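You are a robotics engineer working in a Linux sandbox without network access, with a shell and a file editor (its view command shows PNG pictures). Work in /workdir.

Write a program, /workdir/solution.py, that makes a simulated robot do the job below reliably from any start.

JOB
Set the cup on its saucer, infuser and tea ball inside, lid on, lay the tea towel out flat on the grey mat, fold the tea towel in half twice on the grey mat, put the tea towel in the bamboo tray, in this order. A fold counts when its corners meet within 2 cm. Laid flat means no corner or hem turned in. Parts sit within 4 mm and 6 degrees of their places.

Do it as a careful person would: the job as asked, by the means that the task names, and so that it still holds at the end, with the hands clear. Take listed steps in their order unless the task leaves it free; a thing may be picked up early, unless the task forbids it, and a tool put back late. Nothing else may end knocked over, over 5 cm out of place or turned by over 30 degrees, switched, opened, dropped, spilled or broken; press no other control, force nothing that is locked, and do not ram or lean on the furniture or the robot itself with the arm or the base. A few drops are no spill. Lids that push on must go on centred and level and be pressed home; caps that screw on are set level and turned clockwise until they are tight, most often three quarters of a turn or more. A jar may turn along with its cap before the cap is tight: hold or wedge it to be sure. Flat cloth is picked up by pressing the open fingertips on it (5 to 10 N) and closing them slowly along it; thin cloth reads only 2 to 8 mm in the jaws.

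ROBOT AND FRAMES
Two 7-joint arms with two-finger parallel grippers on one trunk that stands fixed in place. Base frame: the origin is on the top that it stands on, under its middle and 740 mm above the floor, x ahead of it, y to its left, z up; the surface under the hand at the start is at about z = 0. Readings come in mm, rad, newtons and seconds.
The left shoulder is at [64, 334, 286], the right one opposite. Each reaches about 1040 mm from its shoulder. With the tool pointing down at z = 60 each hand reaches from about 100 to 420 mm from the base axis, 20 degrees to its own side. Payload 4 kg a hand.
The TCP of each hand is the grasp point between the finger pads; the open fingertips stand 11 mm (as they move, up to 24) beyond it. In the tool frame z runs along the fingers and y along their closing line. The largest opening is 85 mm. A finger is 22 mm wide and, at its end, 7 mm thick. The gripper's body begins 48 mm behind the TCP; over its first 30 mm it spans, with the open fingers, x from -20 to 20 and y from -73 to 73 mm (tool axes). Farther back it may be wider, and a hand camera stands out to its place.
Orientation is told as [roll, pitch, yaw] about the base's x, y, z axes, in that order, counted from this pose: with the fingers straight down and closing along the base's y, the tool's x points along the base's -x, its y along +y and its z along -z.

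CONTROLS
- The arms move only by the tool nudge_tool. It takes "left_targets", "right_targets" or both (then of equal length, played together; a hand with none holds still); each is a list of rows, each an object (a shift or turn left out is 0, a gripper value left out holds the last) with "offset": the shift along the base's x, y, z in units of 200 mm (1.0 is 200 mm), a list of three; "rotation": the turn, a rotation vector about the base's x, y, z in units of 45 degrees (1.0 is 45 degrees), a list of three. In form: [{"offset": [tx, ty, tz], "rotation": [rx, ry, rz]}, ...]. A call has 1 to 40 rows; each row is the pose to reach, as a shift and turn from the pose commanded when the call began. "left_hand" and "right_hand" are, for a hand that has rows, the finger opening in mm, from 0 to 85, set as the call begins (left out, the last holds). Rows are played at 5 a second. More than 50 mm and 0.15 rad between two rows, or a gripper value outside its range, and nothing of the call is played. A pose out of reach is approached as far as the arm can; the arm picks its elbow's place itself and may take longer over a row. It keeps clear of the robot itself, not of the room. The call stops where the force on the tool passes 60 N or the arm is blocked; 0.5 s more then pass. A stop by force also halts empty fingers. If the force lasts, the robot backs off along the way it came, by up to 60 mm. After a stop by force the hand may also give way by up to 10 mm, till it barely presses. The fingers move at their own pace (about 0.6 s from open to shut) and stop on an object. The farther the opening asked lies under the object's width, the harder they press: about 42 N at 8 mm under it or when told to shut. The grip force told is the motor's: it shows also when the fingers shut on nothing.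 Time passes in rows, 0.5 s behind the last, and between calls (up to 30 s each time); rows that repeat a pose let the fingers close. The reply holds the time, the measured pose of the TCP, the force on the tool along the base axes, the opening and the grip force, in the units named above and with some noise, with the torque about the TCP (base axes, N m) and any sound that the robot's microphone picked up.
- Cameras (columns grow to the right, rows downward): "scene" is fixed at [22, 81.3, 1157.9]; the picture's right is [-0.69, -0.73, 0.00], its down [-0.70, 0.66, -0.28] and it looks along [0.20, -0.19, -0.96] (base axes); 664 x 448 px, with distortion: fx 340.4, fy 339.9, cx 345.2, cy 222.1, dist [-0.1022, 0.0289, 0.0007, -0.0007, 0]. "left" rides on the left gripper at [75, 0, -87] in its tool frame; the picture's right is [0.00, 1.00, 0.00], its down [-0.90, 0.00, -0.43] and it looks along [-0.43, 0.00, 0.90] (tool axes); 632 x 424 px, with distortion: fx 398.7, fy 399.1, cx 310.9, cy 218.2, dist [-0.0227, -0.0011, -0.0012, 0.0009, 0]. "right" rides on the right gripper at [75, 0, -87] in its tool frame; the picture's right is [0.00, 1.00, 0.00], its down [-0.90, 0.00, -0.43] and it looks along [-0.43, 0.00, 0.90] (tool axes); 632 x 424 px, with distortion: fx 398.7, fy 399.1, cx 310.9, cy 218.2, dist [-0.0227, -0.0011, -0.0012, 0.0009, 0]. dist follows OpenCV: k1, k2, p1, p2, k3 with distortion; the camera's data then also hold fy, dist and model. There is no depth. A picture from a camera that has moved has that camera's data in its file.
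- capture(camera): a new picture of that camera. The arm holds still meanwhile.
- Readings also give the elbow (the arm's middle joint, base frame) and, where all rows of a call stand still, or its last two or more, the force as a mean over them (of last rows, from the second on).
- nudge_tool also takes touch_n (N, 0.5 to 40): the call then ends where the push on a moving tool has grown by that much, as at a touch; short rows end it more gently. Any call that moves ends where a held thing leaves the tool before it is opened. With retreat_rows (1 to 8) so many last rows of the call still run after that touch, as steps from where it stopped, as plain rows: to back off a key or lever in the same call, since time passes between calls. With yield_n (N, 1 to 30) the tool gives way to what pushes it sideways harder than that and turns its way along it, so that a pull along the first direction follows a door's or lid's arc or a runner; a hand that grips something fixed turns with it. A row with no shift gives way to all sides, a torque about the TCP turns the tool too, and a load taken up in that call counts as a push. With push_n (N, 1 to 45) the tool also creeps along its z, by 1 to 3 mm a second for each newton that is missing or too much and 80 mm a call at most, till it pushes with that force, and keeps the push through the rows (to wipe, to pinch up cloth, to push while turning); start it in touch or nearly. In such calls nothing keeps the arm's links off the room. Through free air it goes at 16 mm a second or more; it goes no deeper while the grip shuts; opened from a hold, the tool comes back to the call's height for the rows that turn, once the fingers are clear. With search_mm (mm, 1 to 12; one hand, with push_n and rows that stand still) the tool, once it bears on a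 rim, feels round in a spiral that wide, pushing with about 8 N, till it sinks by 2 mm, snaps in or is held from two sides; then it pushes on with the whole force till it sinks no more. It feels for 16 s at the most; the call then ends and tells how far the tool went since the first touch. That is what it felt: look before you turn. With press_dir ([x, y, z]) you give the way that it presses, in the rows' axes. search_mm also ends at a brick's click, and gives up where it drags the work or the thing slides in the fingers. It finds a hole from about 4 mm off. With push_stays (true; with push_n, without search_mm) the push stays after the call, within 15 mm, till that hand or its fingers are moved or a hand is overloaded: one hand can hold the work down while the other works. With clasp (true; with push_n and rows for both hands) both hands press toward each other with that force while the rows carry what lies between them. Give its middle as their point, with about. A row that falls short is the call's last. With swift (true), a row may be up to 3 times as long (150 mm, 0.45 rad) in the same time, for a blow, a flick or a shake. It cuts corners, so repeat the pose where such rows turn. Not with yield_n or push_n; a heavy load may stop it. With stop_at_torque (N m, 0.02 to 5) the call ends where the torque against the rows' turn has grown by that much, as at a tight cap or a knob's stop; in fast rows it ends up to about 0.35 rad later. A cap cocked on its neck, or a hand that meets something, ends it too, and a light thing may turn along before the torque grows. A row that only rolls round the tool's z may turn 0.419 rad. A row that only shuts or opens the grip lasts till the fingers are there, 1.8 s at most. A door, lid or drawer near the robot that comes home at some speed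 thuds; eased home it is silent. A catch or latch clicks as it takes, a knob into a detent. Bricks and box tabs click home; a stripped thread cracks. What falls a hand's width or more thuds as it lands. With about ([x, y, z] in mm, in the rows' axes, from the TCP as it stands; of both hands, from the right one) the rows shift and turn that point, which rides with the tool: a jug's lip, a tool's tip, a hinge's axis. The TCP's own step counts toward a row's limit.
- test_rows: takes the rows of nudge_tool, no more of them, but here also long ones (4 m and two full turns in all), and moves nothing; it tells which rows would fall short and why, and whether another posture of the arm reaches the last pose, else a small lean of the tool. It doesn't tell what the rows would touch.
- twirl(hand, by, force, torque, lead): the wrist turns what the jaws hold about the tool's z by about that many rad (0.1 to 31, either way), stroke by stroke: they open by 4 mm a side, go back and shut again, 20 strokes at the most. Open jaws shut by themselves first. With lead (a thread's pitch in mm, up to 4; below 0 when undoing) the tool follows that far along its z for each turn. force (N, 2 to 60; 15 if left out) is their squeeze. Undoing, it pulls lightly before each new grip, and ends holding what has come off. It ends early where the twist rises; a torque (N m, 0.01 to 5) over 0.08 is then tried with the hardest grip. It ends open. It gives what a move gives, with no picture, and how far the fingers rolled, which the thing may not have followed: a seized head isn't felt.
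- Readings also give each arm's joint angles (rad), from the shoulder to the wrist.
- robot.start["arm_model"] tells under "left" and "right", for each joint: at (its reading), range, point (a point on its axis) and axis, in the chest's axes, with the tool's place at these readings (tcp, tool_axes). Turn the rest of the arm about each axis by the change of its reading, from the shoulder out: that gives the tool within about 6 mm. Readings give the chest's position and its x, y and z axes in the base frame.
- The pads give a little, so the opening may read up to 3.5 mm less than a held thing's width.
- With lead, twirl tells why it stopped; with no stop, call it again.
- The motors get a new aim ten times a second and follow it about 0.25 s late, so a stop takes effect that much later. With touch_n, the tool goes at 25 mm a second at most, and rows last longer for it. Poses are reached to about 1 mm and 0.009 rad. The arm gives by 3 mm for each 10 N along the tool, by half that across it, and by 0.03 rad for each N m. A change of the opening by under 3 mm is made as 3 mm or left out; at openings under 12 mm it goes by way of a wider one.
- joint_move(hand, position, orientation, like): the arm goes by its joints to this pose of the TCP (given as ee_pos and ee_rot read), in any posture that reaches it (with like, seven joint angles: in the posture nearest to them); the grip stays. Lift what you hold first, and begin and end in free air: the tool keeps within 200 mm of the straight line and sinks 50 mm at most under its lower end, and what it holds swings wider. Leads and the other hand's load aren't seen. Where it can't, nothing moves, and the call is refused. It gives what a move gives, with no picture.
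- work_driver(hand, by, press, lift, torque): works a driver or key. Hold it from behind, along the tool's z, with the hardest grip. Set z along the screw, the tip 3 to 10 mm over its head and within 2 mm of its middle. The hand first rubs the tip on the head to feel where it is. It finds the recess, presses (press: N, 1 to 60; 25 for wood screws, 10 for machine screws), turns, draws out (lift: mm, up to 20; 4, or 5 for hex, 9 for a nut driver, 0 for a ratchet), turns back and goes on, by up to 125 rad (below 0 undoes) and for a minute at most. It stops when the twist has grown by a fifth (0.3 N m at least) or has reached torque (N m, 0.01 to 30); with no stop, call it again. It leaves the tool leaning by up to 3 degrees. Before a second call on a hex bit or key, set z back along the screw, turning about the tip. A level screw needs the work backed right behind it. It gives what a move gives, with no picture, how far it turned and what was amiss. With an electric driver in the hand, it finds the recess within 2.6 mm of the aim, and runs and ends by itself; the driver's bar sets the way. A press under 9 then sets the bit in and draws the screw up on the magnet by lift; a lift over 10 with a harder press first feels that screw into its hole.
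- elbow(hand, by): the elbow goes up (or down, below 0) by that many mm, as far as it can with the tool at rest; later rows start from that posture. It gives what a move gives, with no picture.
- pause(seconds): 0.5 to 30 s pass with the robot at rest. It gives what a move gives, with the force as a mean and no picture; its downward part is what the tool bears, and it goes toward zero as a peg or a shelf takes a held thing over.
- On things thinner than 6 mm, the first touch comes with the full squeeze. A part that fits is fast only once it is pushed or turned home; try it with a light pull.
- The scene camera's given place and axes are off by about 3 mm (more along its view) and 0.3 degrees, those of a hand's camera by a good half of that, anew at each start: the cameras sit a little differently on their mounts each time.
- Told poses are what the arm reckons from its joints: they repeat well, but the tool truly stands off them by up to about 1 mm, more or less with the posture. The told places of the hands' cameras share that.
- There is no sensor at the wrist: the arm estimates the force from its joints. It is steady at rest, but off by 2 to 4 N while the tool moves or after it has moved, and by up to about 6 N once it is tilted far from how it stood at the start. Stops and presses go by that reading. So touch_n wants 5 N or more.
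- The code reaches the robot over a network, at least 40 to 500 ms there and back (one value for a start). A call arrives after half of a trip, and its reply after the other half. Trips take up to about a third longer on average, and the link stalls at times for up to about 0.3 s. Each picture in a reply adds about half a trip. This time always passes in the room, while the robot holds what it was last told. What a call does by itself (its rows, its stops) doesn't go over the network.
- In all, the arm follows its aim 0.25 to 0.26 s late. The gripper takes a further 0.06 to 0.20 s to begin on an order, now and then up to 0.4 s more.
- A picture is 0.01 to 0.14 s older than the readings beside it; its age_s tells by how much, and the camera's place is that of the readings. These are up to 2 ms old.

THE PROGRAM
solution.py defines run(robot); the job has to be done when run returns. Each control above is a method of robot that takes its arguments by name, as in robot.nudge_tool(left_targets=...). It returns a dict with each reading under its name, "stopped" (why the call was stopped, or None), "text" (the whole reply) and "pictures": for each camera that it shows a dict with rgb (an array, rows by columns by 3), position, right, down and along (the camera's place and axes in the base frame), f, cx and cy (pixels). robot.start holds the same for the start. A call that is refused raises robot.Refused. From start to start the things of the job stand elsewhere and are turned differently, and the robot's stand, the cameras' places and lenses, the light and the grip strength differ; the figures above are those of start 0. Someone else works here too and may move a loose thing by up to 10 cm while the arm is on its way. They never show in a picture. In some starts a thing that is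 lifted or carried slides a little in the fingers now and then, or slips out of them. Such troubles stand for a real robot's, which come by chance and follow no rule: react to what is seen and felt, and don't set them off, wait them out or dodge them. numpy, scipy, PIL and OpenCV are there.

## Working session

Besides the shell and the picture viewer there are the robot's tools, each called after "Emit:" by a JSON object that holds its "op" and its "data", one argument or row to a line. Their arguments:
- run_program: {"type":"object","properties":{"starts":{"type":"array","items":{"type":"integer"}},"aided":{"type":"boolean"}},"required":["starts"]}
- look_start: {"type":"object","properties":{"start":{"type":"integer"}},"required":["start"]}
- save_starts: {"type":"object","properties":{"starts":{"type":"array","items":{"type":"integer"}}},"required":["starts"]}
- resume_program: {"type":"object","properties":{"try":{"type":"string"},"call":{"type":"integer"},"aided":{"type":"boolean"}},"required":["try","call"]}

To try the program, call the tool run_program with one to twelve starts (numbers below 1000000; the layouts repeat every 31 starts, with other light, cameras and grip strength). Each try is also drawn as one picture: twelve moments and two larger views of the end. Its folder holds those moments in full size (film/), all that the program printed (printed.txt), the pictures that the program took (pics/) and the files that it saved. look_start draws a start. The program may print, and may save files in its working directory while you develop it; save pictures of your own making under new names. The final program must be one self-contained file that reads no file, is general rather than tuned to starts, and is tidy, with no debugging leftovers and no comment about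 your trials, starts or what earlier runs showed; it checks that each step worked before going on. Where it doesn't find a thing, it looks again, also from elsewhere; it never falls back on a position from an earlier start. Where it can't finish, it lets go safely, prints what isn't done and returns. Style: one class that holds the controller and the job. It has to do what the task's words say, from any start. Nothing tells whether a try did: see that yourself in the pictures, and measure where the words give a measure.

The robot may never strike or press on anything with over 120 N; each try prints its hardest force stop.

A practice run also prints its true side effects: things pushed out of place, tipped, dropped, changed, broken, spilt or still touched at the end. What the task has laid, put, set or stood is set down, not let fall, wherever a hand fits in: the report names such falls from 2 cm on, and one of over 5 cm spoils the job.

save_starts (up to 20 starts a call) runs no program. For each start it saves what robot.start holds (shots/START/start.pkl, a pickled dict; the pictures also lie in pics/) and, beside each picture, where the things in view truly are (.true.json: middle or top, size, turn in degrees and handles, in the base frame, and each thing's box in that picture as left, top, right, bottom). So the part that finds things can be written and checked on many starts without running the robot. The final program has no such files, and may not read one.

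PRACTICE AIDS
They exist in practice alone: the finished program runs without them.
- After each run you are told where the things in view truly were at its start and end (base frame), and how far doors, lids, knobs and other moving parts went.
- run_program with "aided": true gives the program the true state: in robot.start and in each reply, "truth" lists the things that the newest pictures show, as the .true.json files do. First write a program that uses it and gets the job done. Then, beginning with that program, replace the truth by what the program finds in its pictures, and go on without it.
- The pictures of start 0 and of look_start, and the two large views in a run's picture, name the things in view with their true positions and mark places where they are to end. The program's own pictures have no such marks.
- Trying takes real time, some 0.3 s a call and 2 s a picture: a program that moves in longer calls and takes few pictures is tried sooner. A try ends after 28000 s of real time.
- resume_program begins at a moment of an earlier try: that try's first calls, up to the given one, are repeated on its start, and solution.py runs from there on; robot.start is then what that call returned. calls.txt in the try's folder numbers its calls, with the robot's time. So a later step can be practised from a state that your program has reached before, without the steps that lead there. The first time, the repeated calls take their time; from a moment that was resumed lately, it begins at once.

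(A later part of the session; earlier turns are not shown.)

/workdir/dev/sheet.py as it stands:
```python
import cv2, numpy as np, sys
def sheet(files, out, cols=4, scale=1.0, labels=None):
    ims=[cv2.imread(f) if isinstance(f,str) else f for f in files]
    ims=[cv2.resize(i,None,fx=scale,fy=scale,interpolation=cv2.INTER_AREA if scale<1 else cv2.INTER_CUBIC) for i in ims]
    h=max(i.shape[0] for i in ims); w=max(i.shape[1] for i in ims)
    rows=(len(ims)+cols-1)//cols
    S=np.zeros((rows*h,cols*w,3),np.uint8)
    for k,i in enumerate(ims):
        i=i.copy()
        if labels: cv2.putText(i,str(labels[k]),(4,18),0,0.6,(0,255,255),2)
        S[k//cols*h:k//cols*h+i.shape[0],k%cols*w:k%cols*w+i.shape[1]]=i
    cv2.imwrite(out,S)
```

Emit:
{"op": "run_program", "data": {
  "starts": [61,33,35,55,60,31,40,44,47,20,22,25],
  "aided": true
}}

```text
start 61: the program ran to its end; ended at 528 s after 247 calls; force stops 0; side effects: none; picture: runs/083_start61/film.png
truly, at the start (base frame, mm): wooden saucer middle [72.0, -138.0, 8.0], turned 92.0 degrees; tall tea cup middle [141.0, 71.0, 39.0], turned 31.0 degrees; tea infuser middle [93.0, 150.0, 29.0], turned 31.0 degrees; tea ball middle [175.0, 199.0, 16.0], turned 31.0 degrees; tea cup lid middle [222.0, 120.0, 19.0], turned 31.0 degrees; tea towel middle [527.0, -610.0, 17.0], its own corners [[578.0, -714.0, 1.0], [507.0, -654.0, 4.0], [507.0, -433.0, 1.0], [470.0, -658.0, 1.0]], 28% lying open; grey mat top [265.0, -187.0, 0.0], turned 135.0 degrees; towel basket top [580.0, -311.0, 4.0], turned 135.0 degrees; black tray middle [156.0, 133.0, 7.0], turned 121.0 degrees; bamboo tray middle [580.0, -311.0, 14.0], turned 135.0 degrees
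truly, at the end (base frame, mm): wooden saucer middle [72.0, -138.0, 8.0], turned 92.0 degrees; tall tea cup middle [72.0, -138.0, 40.0], turned 31.0 degrees; tea infuser middle [74.0, -138.0, 61.0], turned 31.0 degrees; tea cup lid middle [74.0, -137.0, 94.0], turned 31.0 degrees; tea towel middle [580.0, -332.0, 8.0], its own corners [[474.0, -331.0, 18.0], [472.0, -333.0, 20.0], [483.0, -362.0, 28.0], [474.0, -337.0, 14.0]], 26% lying open; grey mat top [265.0, -187.0, 0.0], turned 135.0 degrees; towel basket top [578.0, -324.0, 4.0], turned 136.0 degrees; black tray middle [156.0, 133.0, 7.0], turned 121.0 degrees; bamboo tray middle [578.0, -324.0, 14.0], turned 136.0 degrees

start 33: the program ran to its end; ended at 331 s after 166 calls; force stops 0; side effects: none; picture: runs/083_start33/film.png
truly, at the start (base frame, mm): wooden saucer middle [89.0, -151.0, 8.0], turned -84.0 degrees; tall tea cup middle [197.0, 22.0, 39.0], turned 53.0 degrees; tea infuser middle [124.0, 77.0, 29.0], turned 53.0 degrees; tea ball middle [182.0, 153.0, 16.0], turned 53.0 degrees; tea cup lid middle [255.0, 97.0, 19.0], turned 53.0 degrees; tea towel middle [506.0, -640.0, 26.0], its own corners [[569.0, -730.0, 1.0], [549.0, -663.0, 1.0], [432.0, -497.0, 1.0], [510.0, -682.0, 46.0]], 17% lying open; grey mat top [300.0, -223.0, 0.0], turned 135.0 degrees; towel basket top [617.0, -324.0, 4.0], turned 136.0 degrees; bamboo tray middle [617.0, -324.0, 14.0], turned 136.0 degrees
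truly, at the end (base frame, mm): wooden saucer middle [89.0, -151.0, 8.0], turned -84.0 degrees; tall tea cup middle [91.0, -152.0, 40.0], turned 53.0 degrees; tea infuser middle [92.0, -152.0, 61.0], turned 53.0 degrees; tea cup lid middle [91.0, -152.0, 94.0], turned 53.0 degrees; tea towel middle [625.0, -329.0, 9.0], its own corners [[515.0, -327.0, 13.0], [529.0, -336.0, 14.0], [514.0, -321.0, 17.0], [513.0, -330.0, 16.0]], 26% lying open; grey mat top [300.0, -223.0, 0.0], turned 135.0 degrees; towel basket top [617.0, -324.0, 4.0], turned 136.0 degrees; black tray middle [189.0, 85.0, 7.0], turned 143.0 degrees; bamboo tray middle [617.0, -324.0, 14.0], turned 136.0 degrees

start 35: the program ran to its end; ended at 574 s after 286 calls; force stops 0; side effects: none; picture: runs/083_start35/film.png
truly, at the start (base frame, mm): wooden saucer middle [97.0, -142.0, 8.0], turned 165.0 degrees; tall tea cup middle [191.0, 7.0, 39.0], turned 44.0 degrees; tea infuser middle [127.0, 74.0, 29.0], turned 44.0 degrees; tea ball middle [196.0, 139.0, 16.0], turned 44.0 degrees; tea cup lid middle [260.0, 73.0, 19.0], turned 44.0 degrees; tea towel middle [512.0, -586.0, 18.0], its own corners [[546.0, -692.0, 4.0], [526.0, -596.0, 1.0], [499.0, -438.0, 1.0], [518.0, -613.0, 33.0]], 21% lying open; grey mat top [301.0, -223.0, 0.0], turned 135.0 degrees; towel basket top [612.0, -324.0, 4.0], turned 136.0 degrees; bamboo tray middle [612.0, -324.0, 14.0], turned 136.0 degrees; black tray middle [192.0, 71.0, 7.0], turned 134.0 degrees
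truly, at the end (base frame, mm): wooden saucer middle [97.0, -142.0, 8.0], turned 165.0 degrees; tall tea cup middle [98.0, -143.0, 40.0], turned 44.0 degrees; tea infuser middle [96.0, -143.0, 61.0], turned 44.0 degrees; tea cup lid middle [95.0, -142.0, 94.0], turned 44.0 degrees; tea towel middle [335.0, -172.0, 2.0], its own corners [[344.0, -397.0, 13.0], [169.0, -191.0, 24.0], [316.0, 43.0, 1.0], [545.0, -117.0, 17.0]], 89% lying open; grey mat top [301.0, -223.0, 0.0], turned 135.0 degrees; towel basket top [612.0, -324.0, 4.0], turned 136.0 degrees; black tray middle [192.0, 71.0, 7.0], turned 134.0 degrees; bamboo tray middle [612.0, -324.0, 14.0], turned 136.0 degrees
Not done: lay out, fold and put away the towel (time).

start 55: the program ran to its end; ended at 546 s after 256 calls; force stops 0; side effects: none; picture: runs/083_start55/film.png
truly, at the start (base frame, mm): wooden saucer middle [113.0, -56.0, 8.0], turned -45.0 degrees; tall tea cup middle [181.0, 75.0, 39.0], turned 44.0 degrees; tea infuser middle [117.0, 141.0, 29.0], turned 44.0 degrees; tea ball middle [186.0, 207.0, 16.0], turned 44.0 degrees; tea cup lid middle [250.0, 140.0, 19.0], turned 44.0 degrees; tea towel middle [510.0, -555.0, 20.0], its own corners [[589.0, -675.0, 1.0], [495.0, -571.0, 1.0], [466.0, -434.0, 1.0], [534.0, -566.0, 44.0]], 19% lying open; grey mat top [300.0, -152.0, 0.0], turned 135.0 degrees; towel basket top [616.0, -257.0, 4.0], turned 133.0 degrees; black tray middle [182.0, 138.0, 7.0], turned 134.0 degrees; bamboo tray middle [616.0, -257.0, 14.0], turned 133.0 degrees
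truly, at the end (base frame, mm): wooden saucer middle [113.0, -57.0, 8.0], turned -45.0 degrees; tall tea cup middle [113.0, -57.0, 40.0], turned 44.0 degrees; tea infuser middle [112.0, -57.0, 61.0], turned 44.0 degrees; tea cup lid middle [112.0, -57.0, 94.0], turned 44.0 degrees; tea towel middle [307.0, -118.0, 5.0], its own corners [[521.0, -27.0, 1.0], [300.0, -33.0, 4.0], [121.0, -226.0, 6.0], [325.0, -301.0, 19.0]], 75% lying open; grey mat top [300.0, -152.0, 0.0], turned 135.0 degrees; towel basket top [616.0, -257.0, 4.0], turned 133.0 degrees; black tray middle [182.0, 138.0, 7.0], turned 134.0 degrees; bamboo tray middle [616.0, -257.0, 14.0], turned 133.0 degrees
Not done: lay out, fold and put away the towel (time).

start 60: the program ran to its end; ended at 601 s after 271 calls; force stops 0; side effects: none; picture: runs/083_start60/film.png
truly, at the start (base frame, mm): wooden saucer middle [117.0, -117.0, 8.0], turned -51.0 degrees; tall tea cup middle [201.0, 35.0, 39.0], turned 56.0 degrees; tea infuser middle [125.0, 86.0, 29.0], turned 56.0 degrees; tea ball middle [179.0, 165.0, 16.0], turned 56.0 degrees; tea cup lid middle [255.0, 113.0, 19.0], turned 56.0 degrees; tea towel middle [550.0, -651.0, 19.0], its own corners [[627.0, -769.0, 1.0], [526.0, -683.0, 4.0], [551.0, -486.0, 4.0], [499.0, -698.0, 1.0]], 26% lying open; grey mat top [300.0, -223.0, 0.0], turned 135.0 degrees; towel basket top [608.0, -330.0, 4.0], turned 135.0 degrees; black tray middle [189.0, 97.0, 7.0], turned 146.0 degrees; bamboo tray middle [608.0, -330.0, 14.0], turned 135.0 degrees
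truly, at the end (base frame, mm): wooden saucer middle [117.0, -117.0, 8.0], turned -51.0 degrees; tall tea cup middle [117.0, -118.0, 40.0], turned 56.0 degrees; tea infuser middle [117.0, -118.0, 61.0], turned 56.0 degrees; tea cup lid middle [117.0, -117.0, 94.0], turned 56.0 degrees; tea towel middle [258.0, -372.0, 5.0], its own corners [[425.0, -492.0, 1.0], [285.0, -463.0, 5.0], [194.0, -189.0, 18.0], [300.0, -403.0, 22.0]], 36% lying open; grey mat top [300.0, -223.0, 0.0], turned 135.0 degrees; towel basket top [616.0, -335.0, 4.0], turned 135.0 degrees; black tray middle [189.0, 97.0, 7.0], turned 146.0 degrees; bamboo tray middle [616.0, -335.0, 14.0], turned 135.0 degrees
Not done: lay out, fold and put away the towel (time).

start 31: the program ran to its end; ended at 337 s after 176 calls; force stops 0; side effects: none; picture: runs/083_start31/film.png
truly, at the start (base frame, mm): wooden saucer middle [119.0, -125.0, 8.0], turned -147.0 degrees; tall tea cup middle [198.0, 8.0, 39.0], turned 46.0 degrees; tea infuser middle [132.0, 72.0, 29.0], turned 46.0 degrees; tea ball middle [198.0, 140.0, 16.0], turned 46.0 degrees; tea cup lid middle [264.0, 76.0, 19.0], turned 46.0 degrees; tea towel middle [538.0, -618.0, 17.0], its own corners [[635.0, -722.0, 1.0], [507.0, -663.0, 5.0], [463.0, -480.0, 1.0], [614.0, -582.0, 1.0]], 25% lying open; grey mat top [300.0, -223.0, 0.0], turned 135.0 degrees; towel basket top [657.0, -372.0, 4.0], turned 135.0 degrees; black tray middle [197.0, 72.0, 7.0], turned 136.0 degrees; bamboo tray middle [657.0, -372.0, 14.0], turned 135.0 degrees
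truly, at the end (base frame, mm): wooden saucer middle [119.0, -125.0, 8.0], turned -147.0 degrees; tall tea cup middle [119.0, -126.0, 40.0], turned 46.0 degrees; tea cup lid middle [119.0, -126.0, 94.0], turned 48.0 degrees; tea towel middle [654.0, -377.0, 8.0], its own corners [[536.0, -380.0, 11.0], [585.0, -405.0, 10.0], [550.0, -391.0, 10.0], [538.0, -377.0, 14.0]], 28% lying open; grey mat top [300.0, -223.0, 0.0], turned 135.0 degrees; towel basket top [657.0, -372.0, 4.0], turned 135.0 degrees; black tray middle [197.0, 72.0, 7.0], turned 136.0 degrees; bamboo tray middle [657.0, -372.0, 14.0], turned 135.0 degrees

start 40: the program ran to its end; ended at 533 s after 246 calls; force stops 0; side effects: none; picture: runs/083_start40/film.png
truly, at the start (base frame, mm): wooden saucer middle [82.0, -120.0, 8.0], turned -179.0 degrees; tall tea cup middle [169.0, 15.0, 39.0], turned 46.0 degrees; tea infuser middle [103.0, 79.0, 29.0], turned 46.0 degrees; tea ball middle [169.0, 147.0, 16.0], turned 46.0 degrees; tea cup lid middle [235.0, 83.0, 19.0], turned 46.0 degrees; tea towel middle [512.0, -631.0, 20.0], its own corners [[523.0, -735.0, 1.0], [479.0, -658.0, 1.0], [503.0, -496.0, 1.0], [514.0, -653.0, 36.0]], 21% lying open; grey mat top [301.0, -223.0, 0.0], turned 135.0 degrees; towel basket top [596.0, -318.0, 4.0], turned 131.0 degrees; bamboo tray middle [596.0, -318.0, 14.0], turned 131.0 degrees
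truly, at the end (base frame, mm): wooden saucer middle [82.0, -120.0, 8.0], turned -179.0 degrees; tall tea cup middle [82.0, -122.0, 40.0], turned 46.0 degrees; tea infuser middle [83.0, -122.0, 61.0], turned 50.0 degrees; tea cup lid middle [84.0, -123.0, 94.0], turned 46.0 degrees; tea towel middle [345.0, -161.0, 2.0], its own corners [[575.0, -138.0, 8.0], [359.0, 27.0, 14.0], [131.0, -170.0, 1.0], [328.0, -383.0, 1.0]], 95% lying open; grey mat top [301.0, -223.0, 0.0], turned 135.0 degrees; towel basket top [596.0, -318.0, 4.0], turned 131.0 degrees; black tray middle [168.0, 78.0, 7.0], turned 136.0 degrees; bamboo tray middle [596.0, -318.0, 14.0], turned 131.0 degrees
Not done: lay out, fold and put away the towel (time).

start 44: the program ran to its end; ended at 567 s after 282 calls; force stops 0; side effects: none; picture: runs/083_start44/film.png
truly, at the start (base frame, mm): wooden saucer middle [78.0, -138.0, 8.0], turned -87.0 degrees; tall tea cup middle [176.0, 10.0, 39.0], turned 41.0 degrees; tea infuser middle [116.0, 79.0, 29.0], turned 41.0 degrees; tea ball middle [188.0, 141.0, 16.0], turned 41.0 degrees; tea cup lid middle [248.0, 72.0, 19.0], turned 41.0 degrees; tea towel middle [516.0, -663.0, 18.0], its own corners [[605.0, -746.0, 1.0], [495.0, -689.0, 1.0], [435.0, -530.0, 1.0], [533.0, -695.0, 40.0]], 20% lying open; grey mat top [300.0, -223.0, 0.0], turned 135.0 degrees; towel basket top [615.0, -347.0, 4.0], turned 135.0 degrees; bamboo tray middle [615.0, -347.0, 14.0], turned 135.0 degrees; black tray middle [181.0, 73.0, 7.0], turned 131.0 degrees
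truly, at the end (base frame, mm): wooden saucer middle [80.0, -139.0, 8.0], turned -88.0 degrees; tall tea cup middle [81.0, -140.0, 40.0], turned 33.0 degrees; tea infuser middle [80.0, -140.0, 61.0], turned 37.0 degrees; tea cup lid middle [80.0, -140.0, 94.0], turned 41.0 degrees; tea towel middle [620.0, -362.0, 9.0], its own corners [[522.0, -398.0, 12.0], [508.0, -368.0, 5.0], [508.0, -363.0, 6.0], [517.0, -390.0, 8.0]], 26% lying open; grey mat top [300.0, -223.0, 0.0], turned 135.0 degrees; towel basket top [615.0, -347.0, 4.0], turned 135.0 degrees; bamboo tray middle [615.0, -347.0, 14.0], turned 135.0 degrees; black tray middle [181.0, 73.0, 7.0], turned 131.0 degrees

start 47: the program ran to its end; ended at 598 s after 258 calls; force stops 0; side effects: none; picture: runs/083_start47/film.png
truly, at the start (base frame, mm): wooden saucer middle [94.0, -77.0, 8.0], turned 126.0 degrees; tall tea cup middle [214.0, 28.0, 39.0], turned 54.0 degrees; tea infuser middle [140.0, 82.0, 29.0], turned 54.0 degrees; tea ball middle [195.0, 159.0, 16.0], turned 54.0 degrees; tea cup lid middle [270.0, 105.0, 19.0], turned 54.0 degrees; tea towel middle [547.0, -657.0, 18.0], its own corners [[628.0, -746.0, 1.0], [547.0, -670.0, 1.0], [457.0, -551.0, 1.0], [465.0, -715.0, 1.0]], 26% lying open; grey mat top [300.0, -223.0, 0.0], turned 135.0 degrees; towel basket top [621.0, -338.0, 4.0], turned 135.0 degrees; black tray middle [204.0, 91.0, 7.0], turned 144.0 degrees
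truly, at the end (base frame, mm): wooden saucer middle [94.0, -77.0, 8.0], turned 126.0 degrees; tall tea cup middle [95.0, -78.0, 40.0], turned 54.0 degrees; tea infuser middle [95.0, -78.0, 61.0], turned 54.0 degrees; tea cup lid middle [96.0, -78.0, 94.0], turned 54.0 degrees; tea towel middle [335.0, -197.0, 5.0], its own corners [[558.0, -144.0, 1.0], [301.0, -59.0, 6.0], [143.0, -192.0, 9.0], [372.0, -360.0, 2.0]], 70% lying open; grey mat top [300.0, -223.0, 0.0], turned 135.0 degrees; towel basket top [621.0, -338.0, 4.0], turned 135.0 degrees; black tray middle [204.0, 91.0, 7.0], turned 144.0 degrees; bamboo tray middle [621.0, -338.0, 14.0], turned 135.0 degrees
Not done: lay out, fold and put away the towel (time).

start 20: the program ran to its end; ended at 344 s after 179 calls; force stops 0; side effects: none; picture: runs/083_start20/film.png
truly, at the start (base frame, mm): wooden saucer middle [80.0, -138.0, 8.0], turned -50.0 degrees; tall tea cup middle [204.0, 24.0, 39.0], turned 52.0 degrees; tea infuser middle [132.0, 81.0, 29.0], turned 52.0 degrees; tea ball middle [191.0, 156.0, 16.0], turned 52.0 degrees; tea cup lid middle [263.0, 99.0, 19.0], turned 52.0 degrees; tea towel middle [474.0, -576.0, 24.0], its own corners [[553.0, -658.0, 1.0], [464.0, -589.0, 1.0], [400.0, -447.0, 1.0], [462.0, -621.0, 50.0]], 19% lying open; grey mat top [300.0, -223.0, 0.0], turned 135.0 degrees; towel basket top [619.0, -336.0, 4.0], turned 131.0 degrees; black tray middle [197.0, 88.0, 7.0], turned 142.0 degrees; bamboo tray middle [619.0, -336.0, 14.0], turned 131.0 degrees
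truly, at the end (base frame, mm): wooden saucer middle [80.0, -139.0, 8.0], turned -50.0 degrees; tall tea cup middle [79.0, -139.0, 40.0], turned 52.0 degrees; tea infuser middle [79.0, -139.0, 61.0], turned 54.0 degrees; tea cup lid middle [80.0, -138.0, 94.0], turned 52.0 degrees; tea towel middle [620.0, -337.0, 9.0], its own corners [[506.0, -325.0, 9.0], [511.0, -343.0, 9.0], [517.0, -368.0, 7.0], [515.0, -318.0, 11.0]], 27% lying open; grey mat top [300.0, -223.0, 0.0], turned 135.0 degrees; towel basket top [619.0, -336.0, 4.0], turned 131.0 degrees; black tray middle [197.0, 88.0, 7.0], turned 142.0 degrees; bamboo tray middle [619.0, -336.0, 14.0], turned 131.0 degrees

start 22: the program ran to its end; ended at 556 s after 253 calls; force stops 0; side effects: none; picture: runs/083_start22/film.png
truly, at the start (base frame, mm): wooden saucer middle [98.0, -119.0, 8.0], turned 115.0 degrees; tall tea cup middle [202.0, 28.0, 39.0], turned 56.0 degrees; tea infuser middle [126.0, 79.0, 29.0], turned 56.0 degrees; tea ball middle [178.0, 158.0, 16.0], turned 56.0 degrees; tea cup lid middle [255.0, 107.0, 19.0], turned 56.0 degrees; tea towel middle [489.0, -631.0, 18.0], its own corners [[533.0, -752.0, 1.0], [472.0, -644.0, 1.0], [483.0, -515.0, 1.0], [421.0, -682.0, 1.0]], 27% lying open; grey mat top [300.0, -223.0, 0.0], turned 135.0 degrees; towel basket top [623.0, -343.0, 4.0], turned 137.0 degrees; bamboo tray middle [623.0, -343.0, 14.0], turned 137.0 degrees
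truly, at the end (base frame, mm): wooden saucer middle [98.0, -119.0, 8.0], turned 115.0 degrees; tall tea cup middle [98.0, -120.0, 40.0], turned 57.0 degrees; tea infuser middle [98.0, -120.0, 61.0], turned 57.0 degrees; tea cup lid middle [98.0, -120.0, 94.0], turned 56.0 degrees; tea towel middle [341.0, -192.0, 3.0], its own corners [[560.0, -137.0, 2.0], [317.0, -5.0, 1.0], [164.0, -202.0, 14.0], [327.0, -405.0, 1.0]], 87% lying open; grey mat top [300.0, -223.0, 0.0], turned 135.0 degrees; towel basket top [631.0, -350.0, 4.0], turned 138.0 degrees; black tray middle [190.0, 90.0, 7.0], turned 146.0 degrees; bamboo tray middle [631.0, -350.0, 14.0], turned 138.0 degrees
Not done: lay out, fold and put away the towel (time).

start 25: the program ran to its end; ended at 327 s after 156 calls; force stops 0; side effects: none; picture: runs/083_start25/film.png
truly, at the start (base frame, mm): wooden saucer middle [92.0, -77.0, 8.0], turned 132.0 degrees; tall tea cup middle [188.0, 22.0, 39.0], turned 40.0 degrees; tea infuser middle [129.0, 93.0, 29.0], turned 40.0 degrees; tea ball middle [202.0, 154.0, 16.0], turned 40.0 degrees; tea cup lid middle [261.0, 83.0, 19.0], turned 40.0 degrees; tea towel middle [484.0, -597.0, 17.0], its own corners [[569.0, -718.0, 1.0], [485.0, -611.0, 1.0], [437.0, -437.0, 1.0], [564.0, -557.0, 1.0]], 27% lying open; grey mat top [301.0, -223.0, 0.0], turned 135.0 degrees; towel basket top [622.0, -334.0, 4.0], turned 136.0 degrees; bamboo tray middle [622.0, -334.0, 14.0], turned 136.0 degrees; black tray middle [194.0, 86.0, 7.0], turned 130.0 degrees
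truly, at the end (base frame, mm): wooden saucer middle [92.0, -77.0, 8.0], turned 132.0 degrees; tall tea cup middle [91.0, -77.0, 40.0], turned 39.0 degrees; tea infuser middle [91.0, -77.0, 61.0], turned 36.0 degrees; tea cup lid middle [90.0, -78.0, 94.0], turned 40.0 degrees; tea towel middle [623.0, -338.0, 9.0], its own corners [[509.0, -335.0, 18.0], [518.0, -342.0, 10.0], [526.0, -360.0, 25.0], [511.0, -345.0, 5.0]], 26% lying open; grey mat top [301.0, -223.0, 0.0], turned 135.0 degrees; towel basket top [622.0, -334.0, 4.0], turned 136.0 degrees; black tray middle [194.0, 86.0, 7.0], turned 130.0 degrees; bamboo tray middle [622.0, -334.0, 14.0], turned 136.0 degrees
```

```bash
cd /workdir/dev; python3 brief.py 083; for d in ../runs/083_*; do echo $d | sed 's/.*start//'; grep -E "^site|TRUE|fold size" $d/log.txt | cut -c1-150; done
```

```text
20: search #68:19 DRAG #76:34 D415 #88:46 L318 #100:84 S244 #113:87 search #117:87 S272 #131:98 OK FOLD1 #144:51 spread=37 FOLD2 #160:26 spread=25 TURN #162:26 #168:27 spread=27 TRAY #178:27 spread=50 DONE 343.7 real 1053
22: search #68:27 DRAG #76:46 S236 #88:87 S233 #102:84 DRAG #112:47 D452 #124:51 L312 #136:39 !! no second corner is in reach #141:40 search #145:40 #147:40 DRAG #155:31 D429 #167:50 L301 #179:39 !! no second corner is in reach #184:41 DRAG #193:45 D444 #205:52 S296 #217:38 DRAG #226:29 S291 #238:87 S238 #252:87 DONE 555.4 real 1948
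25: search #68:27 DRAG #76:48 D409 #88:45 S257 #100:98 search #104:98 #106:98 #108:98 OK FOLD1 #121:50 spread=17 FOLD2 #137:26 spread=27 TURN #139:26 #145:26 spread=25 TRAY #155:26 spread=31 DONE 326.8 real 892
31: !! stopped in row 4 (left hand): the held thing left the too search #81:25 DRAG #90:37 D435 #102:52 S241 #115:87 S265 #129:98 OK FOLD1 #142:52 spread=26 FOLD2 #157:26 spread=33 TURN #159:26 #165:27 spread=32 TRAY #175:28 spread=55 DONE 336.8 real 981
33: search #68:17 DRAG #76:38 D439 #88:59 S257 #100:85 search #104:85 S278 #118:98 OK FOLD1 #131:51 spread=9 FOLD2 #147:27 spread=36 TURN #149:27 #155:27 spread=36 TRAY #165:26 spread=21 DONE 331.3 real 916
35: search #68:21 #70:21 DRAG #78:40 L331 #90:59 !! no second corner is in reach #95:60 S284 #109:92 S258 #123:99 S279 #138:98 S291 #152:97 S271 #166:98 S271 #180:96 S269 #194:96 S273 #208:95 S271 #222:96 S270 #237:96 S265 #251:90 DRAG #261:53 D432 #273:58 S265 #285:89 DONE 574.0 real 1855
40: search #68:21 DRAG #76:40 D447 #88:52 S245 #100:75 search #104:75 S249 #119:81 S242 #133:94 S279 #147:92 DRAG #157:36 D453 #169:48 S259 #181:95 search #185:95 #187:95 #189:95 S269 #203:97 S268 #217:95 S274 #231:95 S277 #245:95 DONE 532.7 real 1658
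44: search #72:20 DRAG #80:49 D441 #92:55 S259 #104:96 search #108:96 #110:96 #112:96 OK FOLD1 #125:51 spread=33 FOLD2 !! the towel is not in the fingers search #145:22 DRAG #154:27 S218 #166:38 DRAG #175:42 D449 #187:51 S251 #199:89 S264 #213:98 search #217:98 #219:98 #221:98 S273 #235:97 OK FOLD1 #248:50 spread=17 FOLD2 #263:27 spread=19 TURN #265:27 #271:27 spread=20 TRAY #281:26 spread=38 DONE 567.5 real 2011
47: search #70:26 DRAG #78:58 D437 #91:53 S257 #103:97 search #107:97 S272 #121:97 S272 #135:95 S279 #150:93 S273 #165:90 DRAG #175:44 D452 #187:52 S247 #199:68 search #203:68 #205:68 !! the towel is not in the fingers #220:68 search #224:68 DRAG #233:44 D445 #245:51 S254 #257:70 DONE 598.1 real 1876
55: search #68:19 DRAG #76:44 L323 #88:35 !! no second corner is in reach #93:36 search #97:36 DRAG #105:39 D433 #117:50 L328 #129:37 !! no second corner is in reach #134:38 search #138:38 #140:38 DRAG !! stopped in row 3 (right hand): the held thing left the to #150:38 search #154:38 #156:38 DRAG #164:41 D450 #176:48 S234 #188:88 search #192:88 !! the towel is not in the fingers #203:89 search #207:89 DRAG #215:53 D457 #227:46 L314 #239:78 S197 #251:75 search #255:75 DONE 545.7 real 1866
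60: search #68:26 DRAG #77:52 D462 #89:51 S208 #101:41 search #105:41 DRAG #114:39 D420 #126:48 !! no second corner is in reach #131:49 search #135:49 DRAG #143:42 D404 #155:48 !! no second corner is in reach #160:48 search #164:48 DRAG #172:55 D404 #184:48 S224 #196:95 S243 #210:97 S251 #224:93 search #228:93 DRAG #237:43 D420 #249:47 L301 #261:34 !! no second corner is in reach #266:36 search #270:36 DONE 600.5 real 2023
61: search #68:28 DRAG #76:42 D428 #89:51 S268 #101:88 S263 #115:94 S274 #129:95 S269 #143:99 S267 #157:97 S283 #171:98 S255 #185:96 S273 #200:97 OK FOLD1 #213:51 spread=14 FOLD2 #228:26 spread=25 TURN #230:26 #236:26 spread=23 TRAY #246:26 spread=34 DONE 527.9 real 1736
20
site [373.5 128.8   0. ] az -45.0 mat [369.5  54.8   0. ] tray [671.8 198.    0. ] 41.0
   fold size [296.7 179.6] fill 0.957 at [369.6 204.4   0. ] az -47.5
   TRUE fold_once spread 37 [[-3, -6], [-36, 3], [-7, 1]] 0.51 20.0
   fold size [156.1 181.2] fill 0.940 at [321.  206.6   0. ] az -48.7
   TRUE fold_again spread 25 [[2, -6, -5, 9], [13, -1, -1, -10], [1, 1, 3, 10]] 0.26 35.0
   fold size [155.4 185.9] fill 0.932 at [418.3 210.2   0. ] az -50.6
   TRUE turn_to_tray spread 27 [[2, -7, -5, 10], [13, -1, -1, -11], [1, 1, 4, 9]] 0.27 35.0
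   fold size [159.2 191.7] fill 0.865 at [676.9 195.7   0. ] az -53.2
   TRUE draw_into_tray spread 50 [[-15, -15, 3, 26], [14, 3, -4, -14], [11, 9, 9, 7]] 0.27 27.0
22
site [385.  132.3   0. ] az -45.0 mat [373.   58.3   0. ] tray [684.1 199.8   0. ] 47.0
25
site [367.2 130.6   0. ] az -45.0 mat [371.2  56.6   0. ] tray [673.5 203.3   0. ] 46.0
   fold size [295.  177.3] fill 0.950 at [372.5 202.6   0. ] az -44.5
   TRUE fold_once spread 17 [[7, 2], [3, 15], [4, 8]] 0.5 18.0
   fold size [149.4 176.5] fill 0.959 at [316.9 204.    0. ] az -48.8
   TRUE fold_again spread 27 [[16, -7, -7, -3], [-5, -1, 5, 1], [1, 4, 6, 19]] 0.26 20.0
   fold size [149.4 176.2] fill 0.954 at [422.1 206.9   0. ] az -45.6
   TRUE turn_to_tray spread 25 [[15, -8, -7, -1], [-5, 0, 5, 0], [1, 4, 6, 19]] 0.26 19.0
   fold size [148.2 177.2] fill 0.917 at [674.5 202.1   0. ] az -47.4
   TRUE draw_into_tray spread 31 [[-4, -12, -1, 17], [-3, 2, 4, -2], [5, 18, 10, 25]] 0.26 27.0
31
site [415.2 130.6   0. ] az -45.0 mat [371.2  56.6   0. ] tray [724.8 201.5   0. ] 44.5
   fold size [299.1 179.3] fill 0.972 at [416.2 201.6   0. ] az -45.1
   TRUE fold_once spread 26 [[-6, -22], [1, -13], [0, 4]] 0.52 13.0
   fold size [154.2 178.5] fill 0.951 at [367.6 203.5   0. ] az -49.4
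   TRUE fold_again spread 33 [[-2, -5, -12, 18], [-7, -2, -2, 11], [3, 3, 1, 6]] 0.26 18.0
   fold size [154.3 180.1] fill 0.950 at [473.4 205.    0. ] az -46.3
   TRUE turn_to_tray spread 32 [[-3, -5, -11, 18], [-6, -2, -2, 10], [3, 3, 1, 6]] 0.27 18.0
   fold size [156.3 179.6] fill 0.943 at [723.7 198.7   0. ] az -45.0
   TRUE draw_into_tray spread 55 [[-17, -18, 0, 35], [-6, -2, -4, 11], [11, 14, 10, 10]] 0.28 26.0
33
site [386.1 132.2   0. ] az -45.5 mat [369.5  58.3   0. ] tray [668.2 205.1   0. ] 45.0
   fold size [308.3 179.8] fill 0.947 at [384.3 206.6   0. ] az -45.9
   TRUE fold_once spread 9 [[-7, -9], [-4, 1], [0, 1]] 0.51 11.0
   fold size [159.4 181.4] fill 0.938 at [343.8 206.6   0. ] az -54.1
   TRUE fold_again spread 36 [[15, 1, -15, -1], [16, -8, -3, -5], [6, 1, 7, 4]] 0.27 20.0
   fold size [156.2 181.7] fill 0.933 at [419.6 205.4   0. ] az -45.7
   TRUE turn_to_tray spread 36 [[14, 2, -15, -1], [17, -9, -4, -4], [4, 1, 8, 4]] 0.27 20.0
   fold size [148.6 175. ] fill 0.909 at [676.4 210.4   0. ] az -50.2
   TRUE draw_into_tray spread 21 [[-3, -2, -8, 13], [-1, -5, 2, 4], [13, 16, 17, 14]] 0.26 26.0
35
site [385.  128.8   0. ] az -45.0 mat [373.   54.8   0. ] tray [666.4 203.3   0. ] 46.0
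40
site [356.8 128.7   0. ] az -44.5 mat [369.5  54.8   0. ] tray [643.5 198.    0. ] 41.0
44
site [385.  132.3   0. ] az -45.0 mat [373.   58.3   0. ] tray [682.4 190.9   0. ] 45.0
   fold size [303.1 189.7] fill 0.908 at [388.1 210.5   0. ] az -45.8
   TRUE fold_once spread 33 [[-6, -12], [-32, 5], [8, 6]] 0.51 15.0
   fold size [301.2 177.5] fill 0.959 at [384.8 205.7   0. ] az -44.7
   TRUE fold_once spread 17 [[10, 3], [-3, 0], [13, 9]] 0.5 15.0
   fold size [154.6 181. ] fill 0.947 at [340.8 206.    0. ] az -50.6
   TRUE fold_again spread 19 [[6, -8, -1, 2], [0, 8, -4, -4], [1, 1, 3, 12]] 0.27 18.0
   fold size [153.5 181.8] fill 0.934 at [434.2 195.7   0. ] az -45.6
   TRUE turn_to_tray spread 20 [[6, -9, 0, 3], [0, 8, -4, -4], [1, 1, 3, 13]] 0.27 18.0
   fold size [152.  183.8] fill 0.880 at [694.7 185.3   0. ] az -45.0
   TRUE draw_into_tray spread 38 [[-12, -16, 10, 19], [4, 8, -5, -7], [5, 6, 8, 12]] 0.26 29.0
47
site [375.2 130.6   0. ] az -45.0 mat [371.2  56.6   0. ] tray [677.1 203.3   0. ] 45.0
55
site [331.5 178.3   0. ] az -45.0 mat [323.5 104.3   0. ] tray [617.  252.8   0. ] 43.0
60
site [383.2 130.6   0. ] az -45.0 mat [371.2  56.6   0. ] tray [666.4 196.2   0. ] 44.5
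61
site [356.  132.3   0. ] az -45.0 mat [320.   58.3   0. ] tray [631.1 189.2   0. ] 45.0
   fold size [301.8 177.5] fill 0.965 at [357.6 203.2   0. ] az -44.4
   TRUE fold_once spread 14 [[9, 1], [3, 4], [1, 14]] 0.51 15.0
   fold size [152.9 177.4] fill 0.956 at [309.4 205.4   0. ] az -50.7
   TRUE fold_again spread 25 [[14, -9, -10, 6], [-4, 4, 1, 0], [8, 10, 12, 28]] 0.26 28.0
   fold size [152.9 180. ] fill 0.943 at [389.2 179.4   0. ] az -43.9
   TRUE turn_to_tray spread 23 [[12, -8, -10, 6], [-4, 4, 1, -2], [7, 9, 11, 26]] 0.26 26.0
   fold size [147.9 185.2] fill 0.899 at [647.6 175.8   0. ] az -48.1
   TRUE draw_into_tray spread 34 [[-4, -8, -8, 21], [1, 5, 2, -9], [14, 18, 20, 28]] 0.26 28.0
```

```bash
cd /workdir/dev; for d in ../runs/083_*; do echo $d | sed 's/.*start//'; grep -E "FLAT" $d/log.txt | cut -c1-150; done; python3 brief.py 057; cat vs2.py
```

```text
20
   FLAT? False 0.87 [296. 382. 262. 308.] [-28. -22.] az -36 gaps [ 3.  5. 28. 15.] 6/12 8/17 24/1 48/2
   FLAT? True 0.98 [291. 349. 297. 350.] [17.  9.] az -50 gaps [2. 5. 4. 7.] -3/1 -1/9 1/1 6/1
22
25
   FLAT? True 0.98 [287. 350. 291. 349.] [-16. -20.] az -39 gaps [2. 5. 2. 3.] 0/17 6/16 0/9 0/1
31
   FLAT? True 0.98 [292. 350. 297. 355.] [-2. -2.] az -45 gaps [3. 3. 7. 3.] 6/18 7/20 7/1 2/1
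33
   FLAT? True 0.98 [296. 356. 295. 353.] [-12.   4.] az -42 gaps [6. 6. 1. 3.] 12/25 7/16 3/1 6/1
35
   FLAT? False 0.92 [342. 296. 334. 295.] [ 23. -25.] az -46 gaps [ 1. 36.  7. 13.] 3/9 85/3 3/6 20/1
   FLAT? False 0.99 [294. 358. 301. 355.] [-15.   6.] az -42 gaps [15.  2.  4.  3.] 33/1 1/9 3/1 5/11
   FLAT? False 0.98 [297. 357. 296. 355.] [8. 1.] az -47 gaps [ 2.  2.  4. 18.] 7/15 8/15 4/2 36/15
   FLAT? False 0.97 [295. 351. 297. 353.] [5. 6.] az -49 gaps [ 0.  2.  6. 18.] 2/11 2/10 5/2 35/17
   FLAT? False 0.98 [295. 354. 298. 345.] [9. 8.] az -46 gaps [ 3.  0.  3. 18.] -3/6 2/9 2/3 35/17
   FLAT? False 0.96 [300. 356. 286. 354.] [14. 18.] az -47 gaps [ 3.  4.  1. 17.] 0/8 6/11 11/35 33/18
   FLAT? False 0.96 [295. 350. 296. 345.] [10.  6.] az -46 gaps [ 2.  1.  4. 19.] -3/9 2/11 5/3 35/18
   FLAT? False 0.95 [292. 351. 300. 337.] [6. 5.] az -44 gaps [ 3.  2.  3. 19.] -7/12 2/10 3/6 35/19
   FLAT? False 0.96 [286. 364. 301. 338.] [-9. 21.] az -44 gaps [ 2.  2.  3. 19.] -1/17 4/9 3/6 35/19
   FLAT? False 0.96 [291. 365. 299. 334.] [-14.  13.] az -41 gaps [ 4.  5.  3. 19.] 0/17 7/11 3/6 36/19
   FLAT? False 0.9 [297. 367. 270. 311.] [-19.   3.] az -39 gaps [ 4.  4. 11. 15.] -2/14 5/8 9/6 34/19
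40
   FLAT? False 0.94 [250. 348. 308. 352.] [ 6. -7.] az -48 gaps [ 3. 15.  4. 15.] 19/1 30/14 -1/1 8/1
   FLAT? False 0.92 [289. 318. 294. 322.] [-6.  3.] az -46 gaps [3. 0. 4. 2.] 16/5 19/3 -1/1 -2/7
   FLAT? False 0.95 [289. 347. 289. 352.] [-16.  -6.] az -42 gaps [ 8.  1.  0. 23.] 12/1 -5/1 -3/9 43/8
   FLAT? False 0.97 [282. 350. 293. 342.] [7. 9.] az -47 gaps [ 4.  1.  1. 21.] 16/1 -1/1 -2/7 36/11
   FLAT? False 0.95 [283. 347. 290. 339.] [-9.  2.] az -43 gaps [ 3.  1.  3. 20.] 13/1 0/1 -2/8 33/13
   FLAT? False 0.95 [284. 345. 293. 338.] [-3.  4.] az -43 gaps [ 0.  1.  2. 20.] 11/1 -2/1 -1/7 33/13
44
   FLAT? True 0.96 [283. 351. 291. 341.] [-12. -18.] az -40 gaps [3. 4. 6. 1.] -1/24 6/16 4/1 1/3
   FLAT? False 0.89 [283. 357. 296. 298.] [-16. -14.] az -37 gaps [ 2. 10.  7.  7.] 43/39 13/15 14/13 13/13
   FLAT? False 0.98 [290. 353. 293. 347.] [ 1. 13.] az -49 gaps [1. 1. 1. 2.] -1/1 0/10 0/1 1/9
   FLAT? True 0.97 [290. 351. 298. 349.] [14.  5.] az -48 gaps [2. 2. 2. 3.] -6/7 5/16 7/7 6/12
47
   FLAT? False 0.97 [290. 354. 293. 351.] [-19.  -2.] az -41 gaps [11.  1.  5.  0.] 15/13 0/15 6/11 2/4
   FLAT? False 0.97 [294. 354. 298. 350.] [3. 5.] az -44 gaps [ 3.  2.  1. 14.] -3/13 8/14 1/1 12/2
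   FLAT? False 0.95 [296. 331. 299. 347.] [-0. -1.] az -48 gaps [ 6.  1.  0. 14.] 2/1 0/1 2/1 11/2
   FLAT? False 0.93 [293. 332. 298. 333.] [-5. -4.] az -49 gaps [ 1.  2.  3. 15.] -3/1 0/1 3/1 13/1
   FLAT? False 0.9 [292. 336. 299. 317.] [  3. -13.] az -45 gaps [ 1.  4.  2. 15.] -13/1 4/1 3/1 12/2
55
   FLAT? False 0.88 [267. 354. 294. 318.] [  0. -30.] az -37 gaps [ 1. 10. 11. 14.] -20/15 10/18 10/12 18/1
   FLAT? False 0.89 [272. 343. 292. 322.] [ -2. -38.] az -32 gaps [ 4. 10.  9. 11.] -18/1 10/16 7/13 11/1
60
   FLAT? False 0.95 [288. 357. 292. 347.] [-25.   3.] az -44 gaps [21.  2. 20. 11.] 16/1 4/15 26/19 23/21
   FLAT? False 0.97 [291. 350. 296. 356.] [-4.  6.] az -50 gaps [21.  0. 18.  9.] 18/1 0/8 26/19 17/19
   FLAT? False 0.93 [293. 330. 292. 340.] [-12. -14.] az -42 gaps [16.  1. 19.  9.] 5/1 -4/1 24/19 16/20
61
   FLAT? False 0.88 [256. 358. 301. 310.] [-11.  -9.] az -40 gaps [ 2.  8. 14. 21.] -6/22 4/1 13/1 38/1
   FLAT? False 0.94 [270. 358. 300. 333.] [-1.  5.] az -42 gaps [ 1.  9. 10. 21.] -14/10 5/1 8/1 33/1
   FLAT? False 0.95 [289. 348. 293. 330.] [10.  5.] az -45 gaps [3. 8. 6. 4.] -6/15 2/5 6/1 2/1
   FLAT? False 0.99 [293. 352. 295. 353.] [-6.  4.] az -43 gaps [11.  4.  6.  3.] 12/17 5/17 8/13 2/1
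   FLAT? False 0.97 [299. 357. 282. 349.] [18.  0.] az -49 gaps [ 1. 10.  4.  3.] 4/18 7/6 10/29 2/1
   FLAT? False 0.98 [299. 352. 283. 354.] [12. 10.] az -51 gaps [ 3. 10.  8.  2.] 4/12 5/5 13/30 1/1
   FLAT? False 0.96 [274. 347. 305. 354.] [-4.  3.] az -43 gaps [10.  3. 11.  4.] 13/17 3/1 7/1 3/1
   FLAT? True 0.97 [292. 346. 297. 352.] [7. 2.] az -47 gaps [7. 2. 2. 2.] 10/16 0/16 4/11 0/1
1: search #4:20 DRAG #12:32 D421 #24:50 S260 #36:94 search #40:94 S271 #54:99 OK #67:52 spread=spread #82:26 spread=spread #94:26 spread=spread DONE real 948
2: search #4:17 DRAG #13:38 D409 #25:54 S270 #37:97 search #41:97 #43:97 S272 #58:99 S277 #72:96 S270 #86:92 DRAG #96:55 D400 #108:48 S257 #120:77 S276 #134:96 !! end time real 1281
3: search #4:26 DRAG #13:45 D466 #25:52 L335 #37:91 S255 #50:81 search #54:81 !! the towel is not in the fingers #71:29 DRAG #81:34 S296 #93:63 search #97:63 L300 #111:90 S249 #123:85 S276 #137:85 DRAG #147:49 D466 #159:52 S288 #171:37 !! end time real 1541
5: search #4:32 DRAG #12:50 D444 #24:49 L328 #36:86 S239 #48:86 search #52:86 S247 #66:90 DRAG #76:59 D433 #88:53 L315 #100:84 S227 #112:83 S219 #126:92 S267 #140:98 S271 #154:99 OK #167:52 spread=spread #182:26 spread=spread #194:26 spread=spread DONE real 1718
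7: search #4:19 DRAG #13:34 D449 #25:48 L326 #37:89 S256 #49:81 S259 #63:88 S270 #77:98 S272 #91:93 DRAG #101:54 D460 #113:49 L324 #125:94 S266 #137:96 search #141:96 !! stopped in row 4 (right hand): the held thing left the to #157:44 DRAG #166:56 D429 #178:54 L302 #190:86 S232 #202:66 search #206:66 !! end time real 1539
9: search #4:21 DRAG #12:44 D449 #24:52 S262 #36:78 S251 #50:94 S275 #64:98 OK #77:52 spread=spread #92:26 spread=spread #104:26 spread=spread DONE real 931
12: search #4:25 DRAG #12:45 D432 #24:52 L314 #36:84 S227 #48:85 S224 #62:85 DRAG #72:40 D426 #84:52 S247 #96:91 search #100:91 S263 #114:97 S273 #128:98 OK #141:50 spread=spread #156:25 spread=spread #168:27 spread=spread DONE real 1407
15: search #4:19 DRAG #12:36 D442 #24:68 D386 #36:76 D413 #48:49 L339 #60:37 !! no second corner is in reach #65:37 DRAG #74:38 D428 #86:52 S259 SHORT! #98:94 S263 #112:97 S263 #126:88 DRAG #136:39 D440 #148:50 S258 #160:97 !! end time real 1367
17: search #4:20 DRAG #12:44 D419 #24:48 S244 #36:94 search #40:94 S270 #54:97 OK #68:51 spread=spread #83:26 spread=spread #95:27 spread=spread DONE real 855
19: search #4:27 DRAG #12:45 D411 #24:50 S264 #36:83 search #40:83 S259 #54:98 OK #68:50 spread=spread #83:26 spread=spread #95:26 spread=spread DONE real 884
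24: search #4:19 DRAG #12:26 !! the towel is not in the fingers #24:28 search #28:28 DRAG #36:41 D464 #48:44 !! the towel is not in the fingers #60:45 search #64:45 DRAG #72:28 L310 #84:41 !! no second corner is in reach #89:42 search #93:42 DRAG !! the towel is not in the fingers #103:42 search #107:42 DRAG #115:44 D427 #127:52 S242 #139:90 !! end time real 1333
30: search #4:28 DRAG #12:43 D444 #24:52 S260 #36:74 search #40:74 DRAG #48:41 D427 #60:49 L313 #72:71 S232 #84:66 search #88:66 S284 #102:84 S275 #116:83 DRAG #126:40 D400 #138:47 S227 #150:48 search #154:48 !! end time real 1431
import sys,glob,cv2,numpy as np
from sheet import sheet
# vs2.py run:starts  cols scale [calls]
run,starts=sys.argv[1].split(':'); cols=int(sys.argv[2]); sc=float(sys.argv[3])
fs=[];lab=[]
for st in starts.split(','):
    sel=None
    if '@' in st: st,sel=st.split('@'); sel=sel.split('+')
    d=glob.glob(f'/workdir/runs/{run}_start{st}')[0]
    for f in sorted(glob.glob(d+'/v*.png')):
        n=f[:-4].split('_')[-1]
        if sel is None and int(n)>4 or sel and n in sel: fs.append(f); lab.append(st+':'+n)
sheet(fs,'/workdir/dev/o.png',cols,sc,lab)
```

```bash
cd /workdir/dev; python3 vs2.py 083:35@109+123+138+152+166+222,47@103+121+135+150,40@133+181+203,61@143+157+200,33@118+131+147+165,20@131+144+160+178 6 0.55
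```

```text
(no output)
```

View /workdir/dev/o.png

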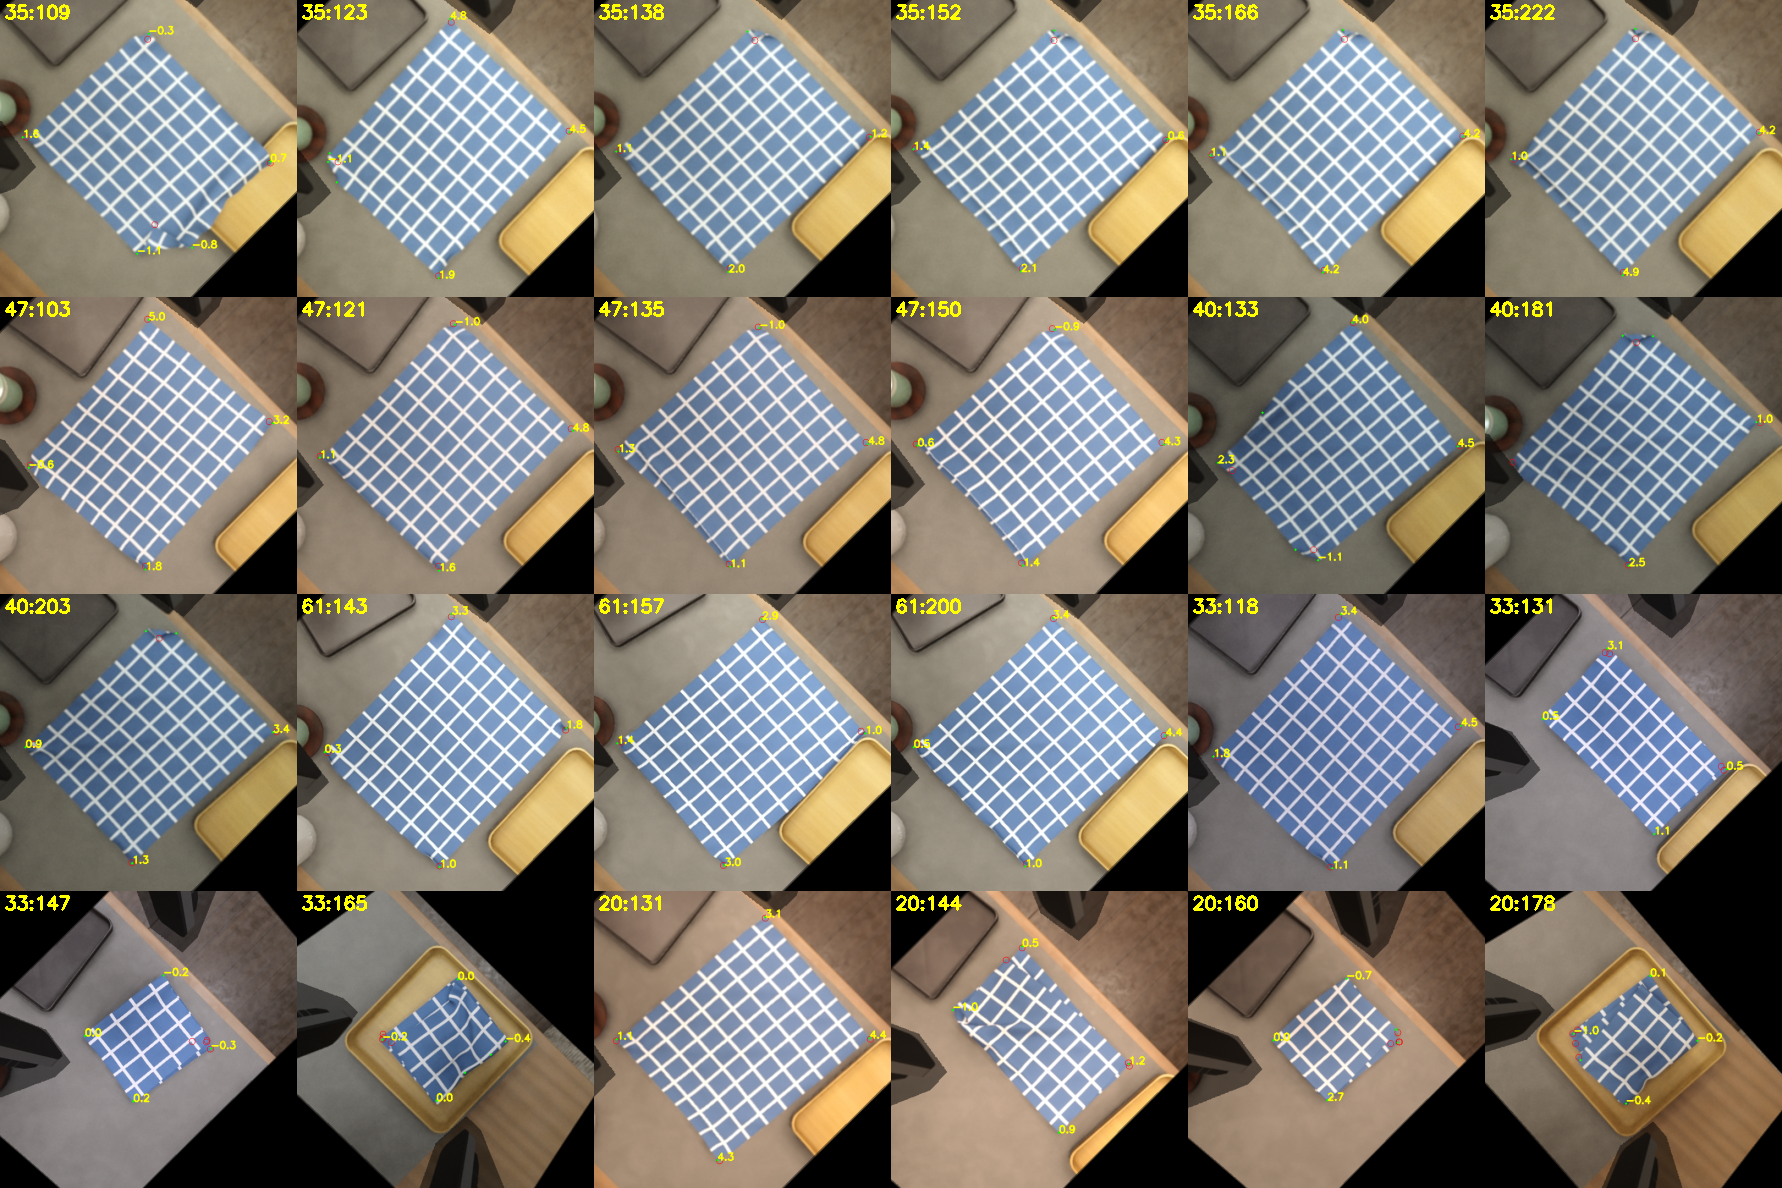

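```bash
cd /workdir/dev; ls ../runs/067_start1/pics | tail -20; python3 - <<'EOF'
import cv2,glob,numpy as np
fs=sorted(glob.glob('../runs/067_start1/pics/*left.png'))[-5:]
ims=[cv2.imread(f) for f in fs[:4]]
a=cv2.imread(sorted(glob.glob('../runs/083_start35/pics/*left.png'))[-5]); print(a.shape)
cv2.imwrite('o.png',cv2.resize(np.vstack([np.hstack(ims[:2]),np.hstack(ims[2:4])]),None,fx=1.4,fy=1.4,interpolation=cv2.INTER_CUBIC))
EOF
```

```text
115_scene.json
115_scene.png
117_scene.json
117_scene.png
118_left.json
118_left.png
120_scene.json
120_scene.png
121_left.json
121_left.png
123_scene.json
123_scene.png
124_left.json
124_left.png
130_left.json
130_left.png
132_scene.json
132_scene.png
134_right.json
134_right.png
(424, 632, 3)
```

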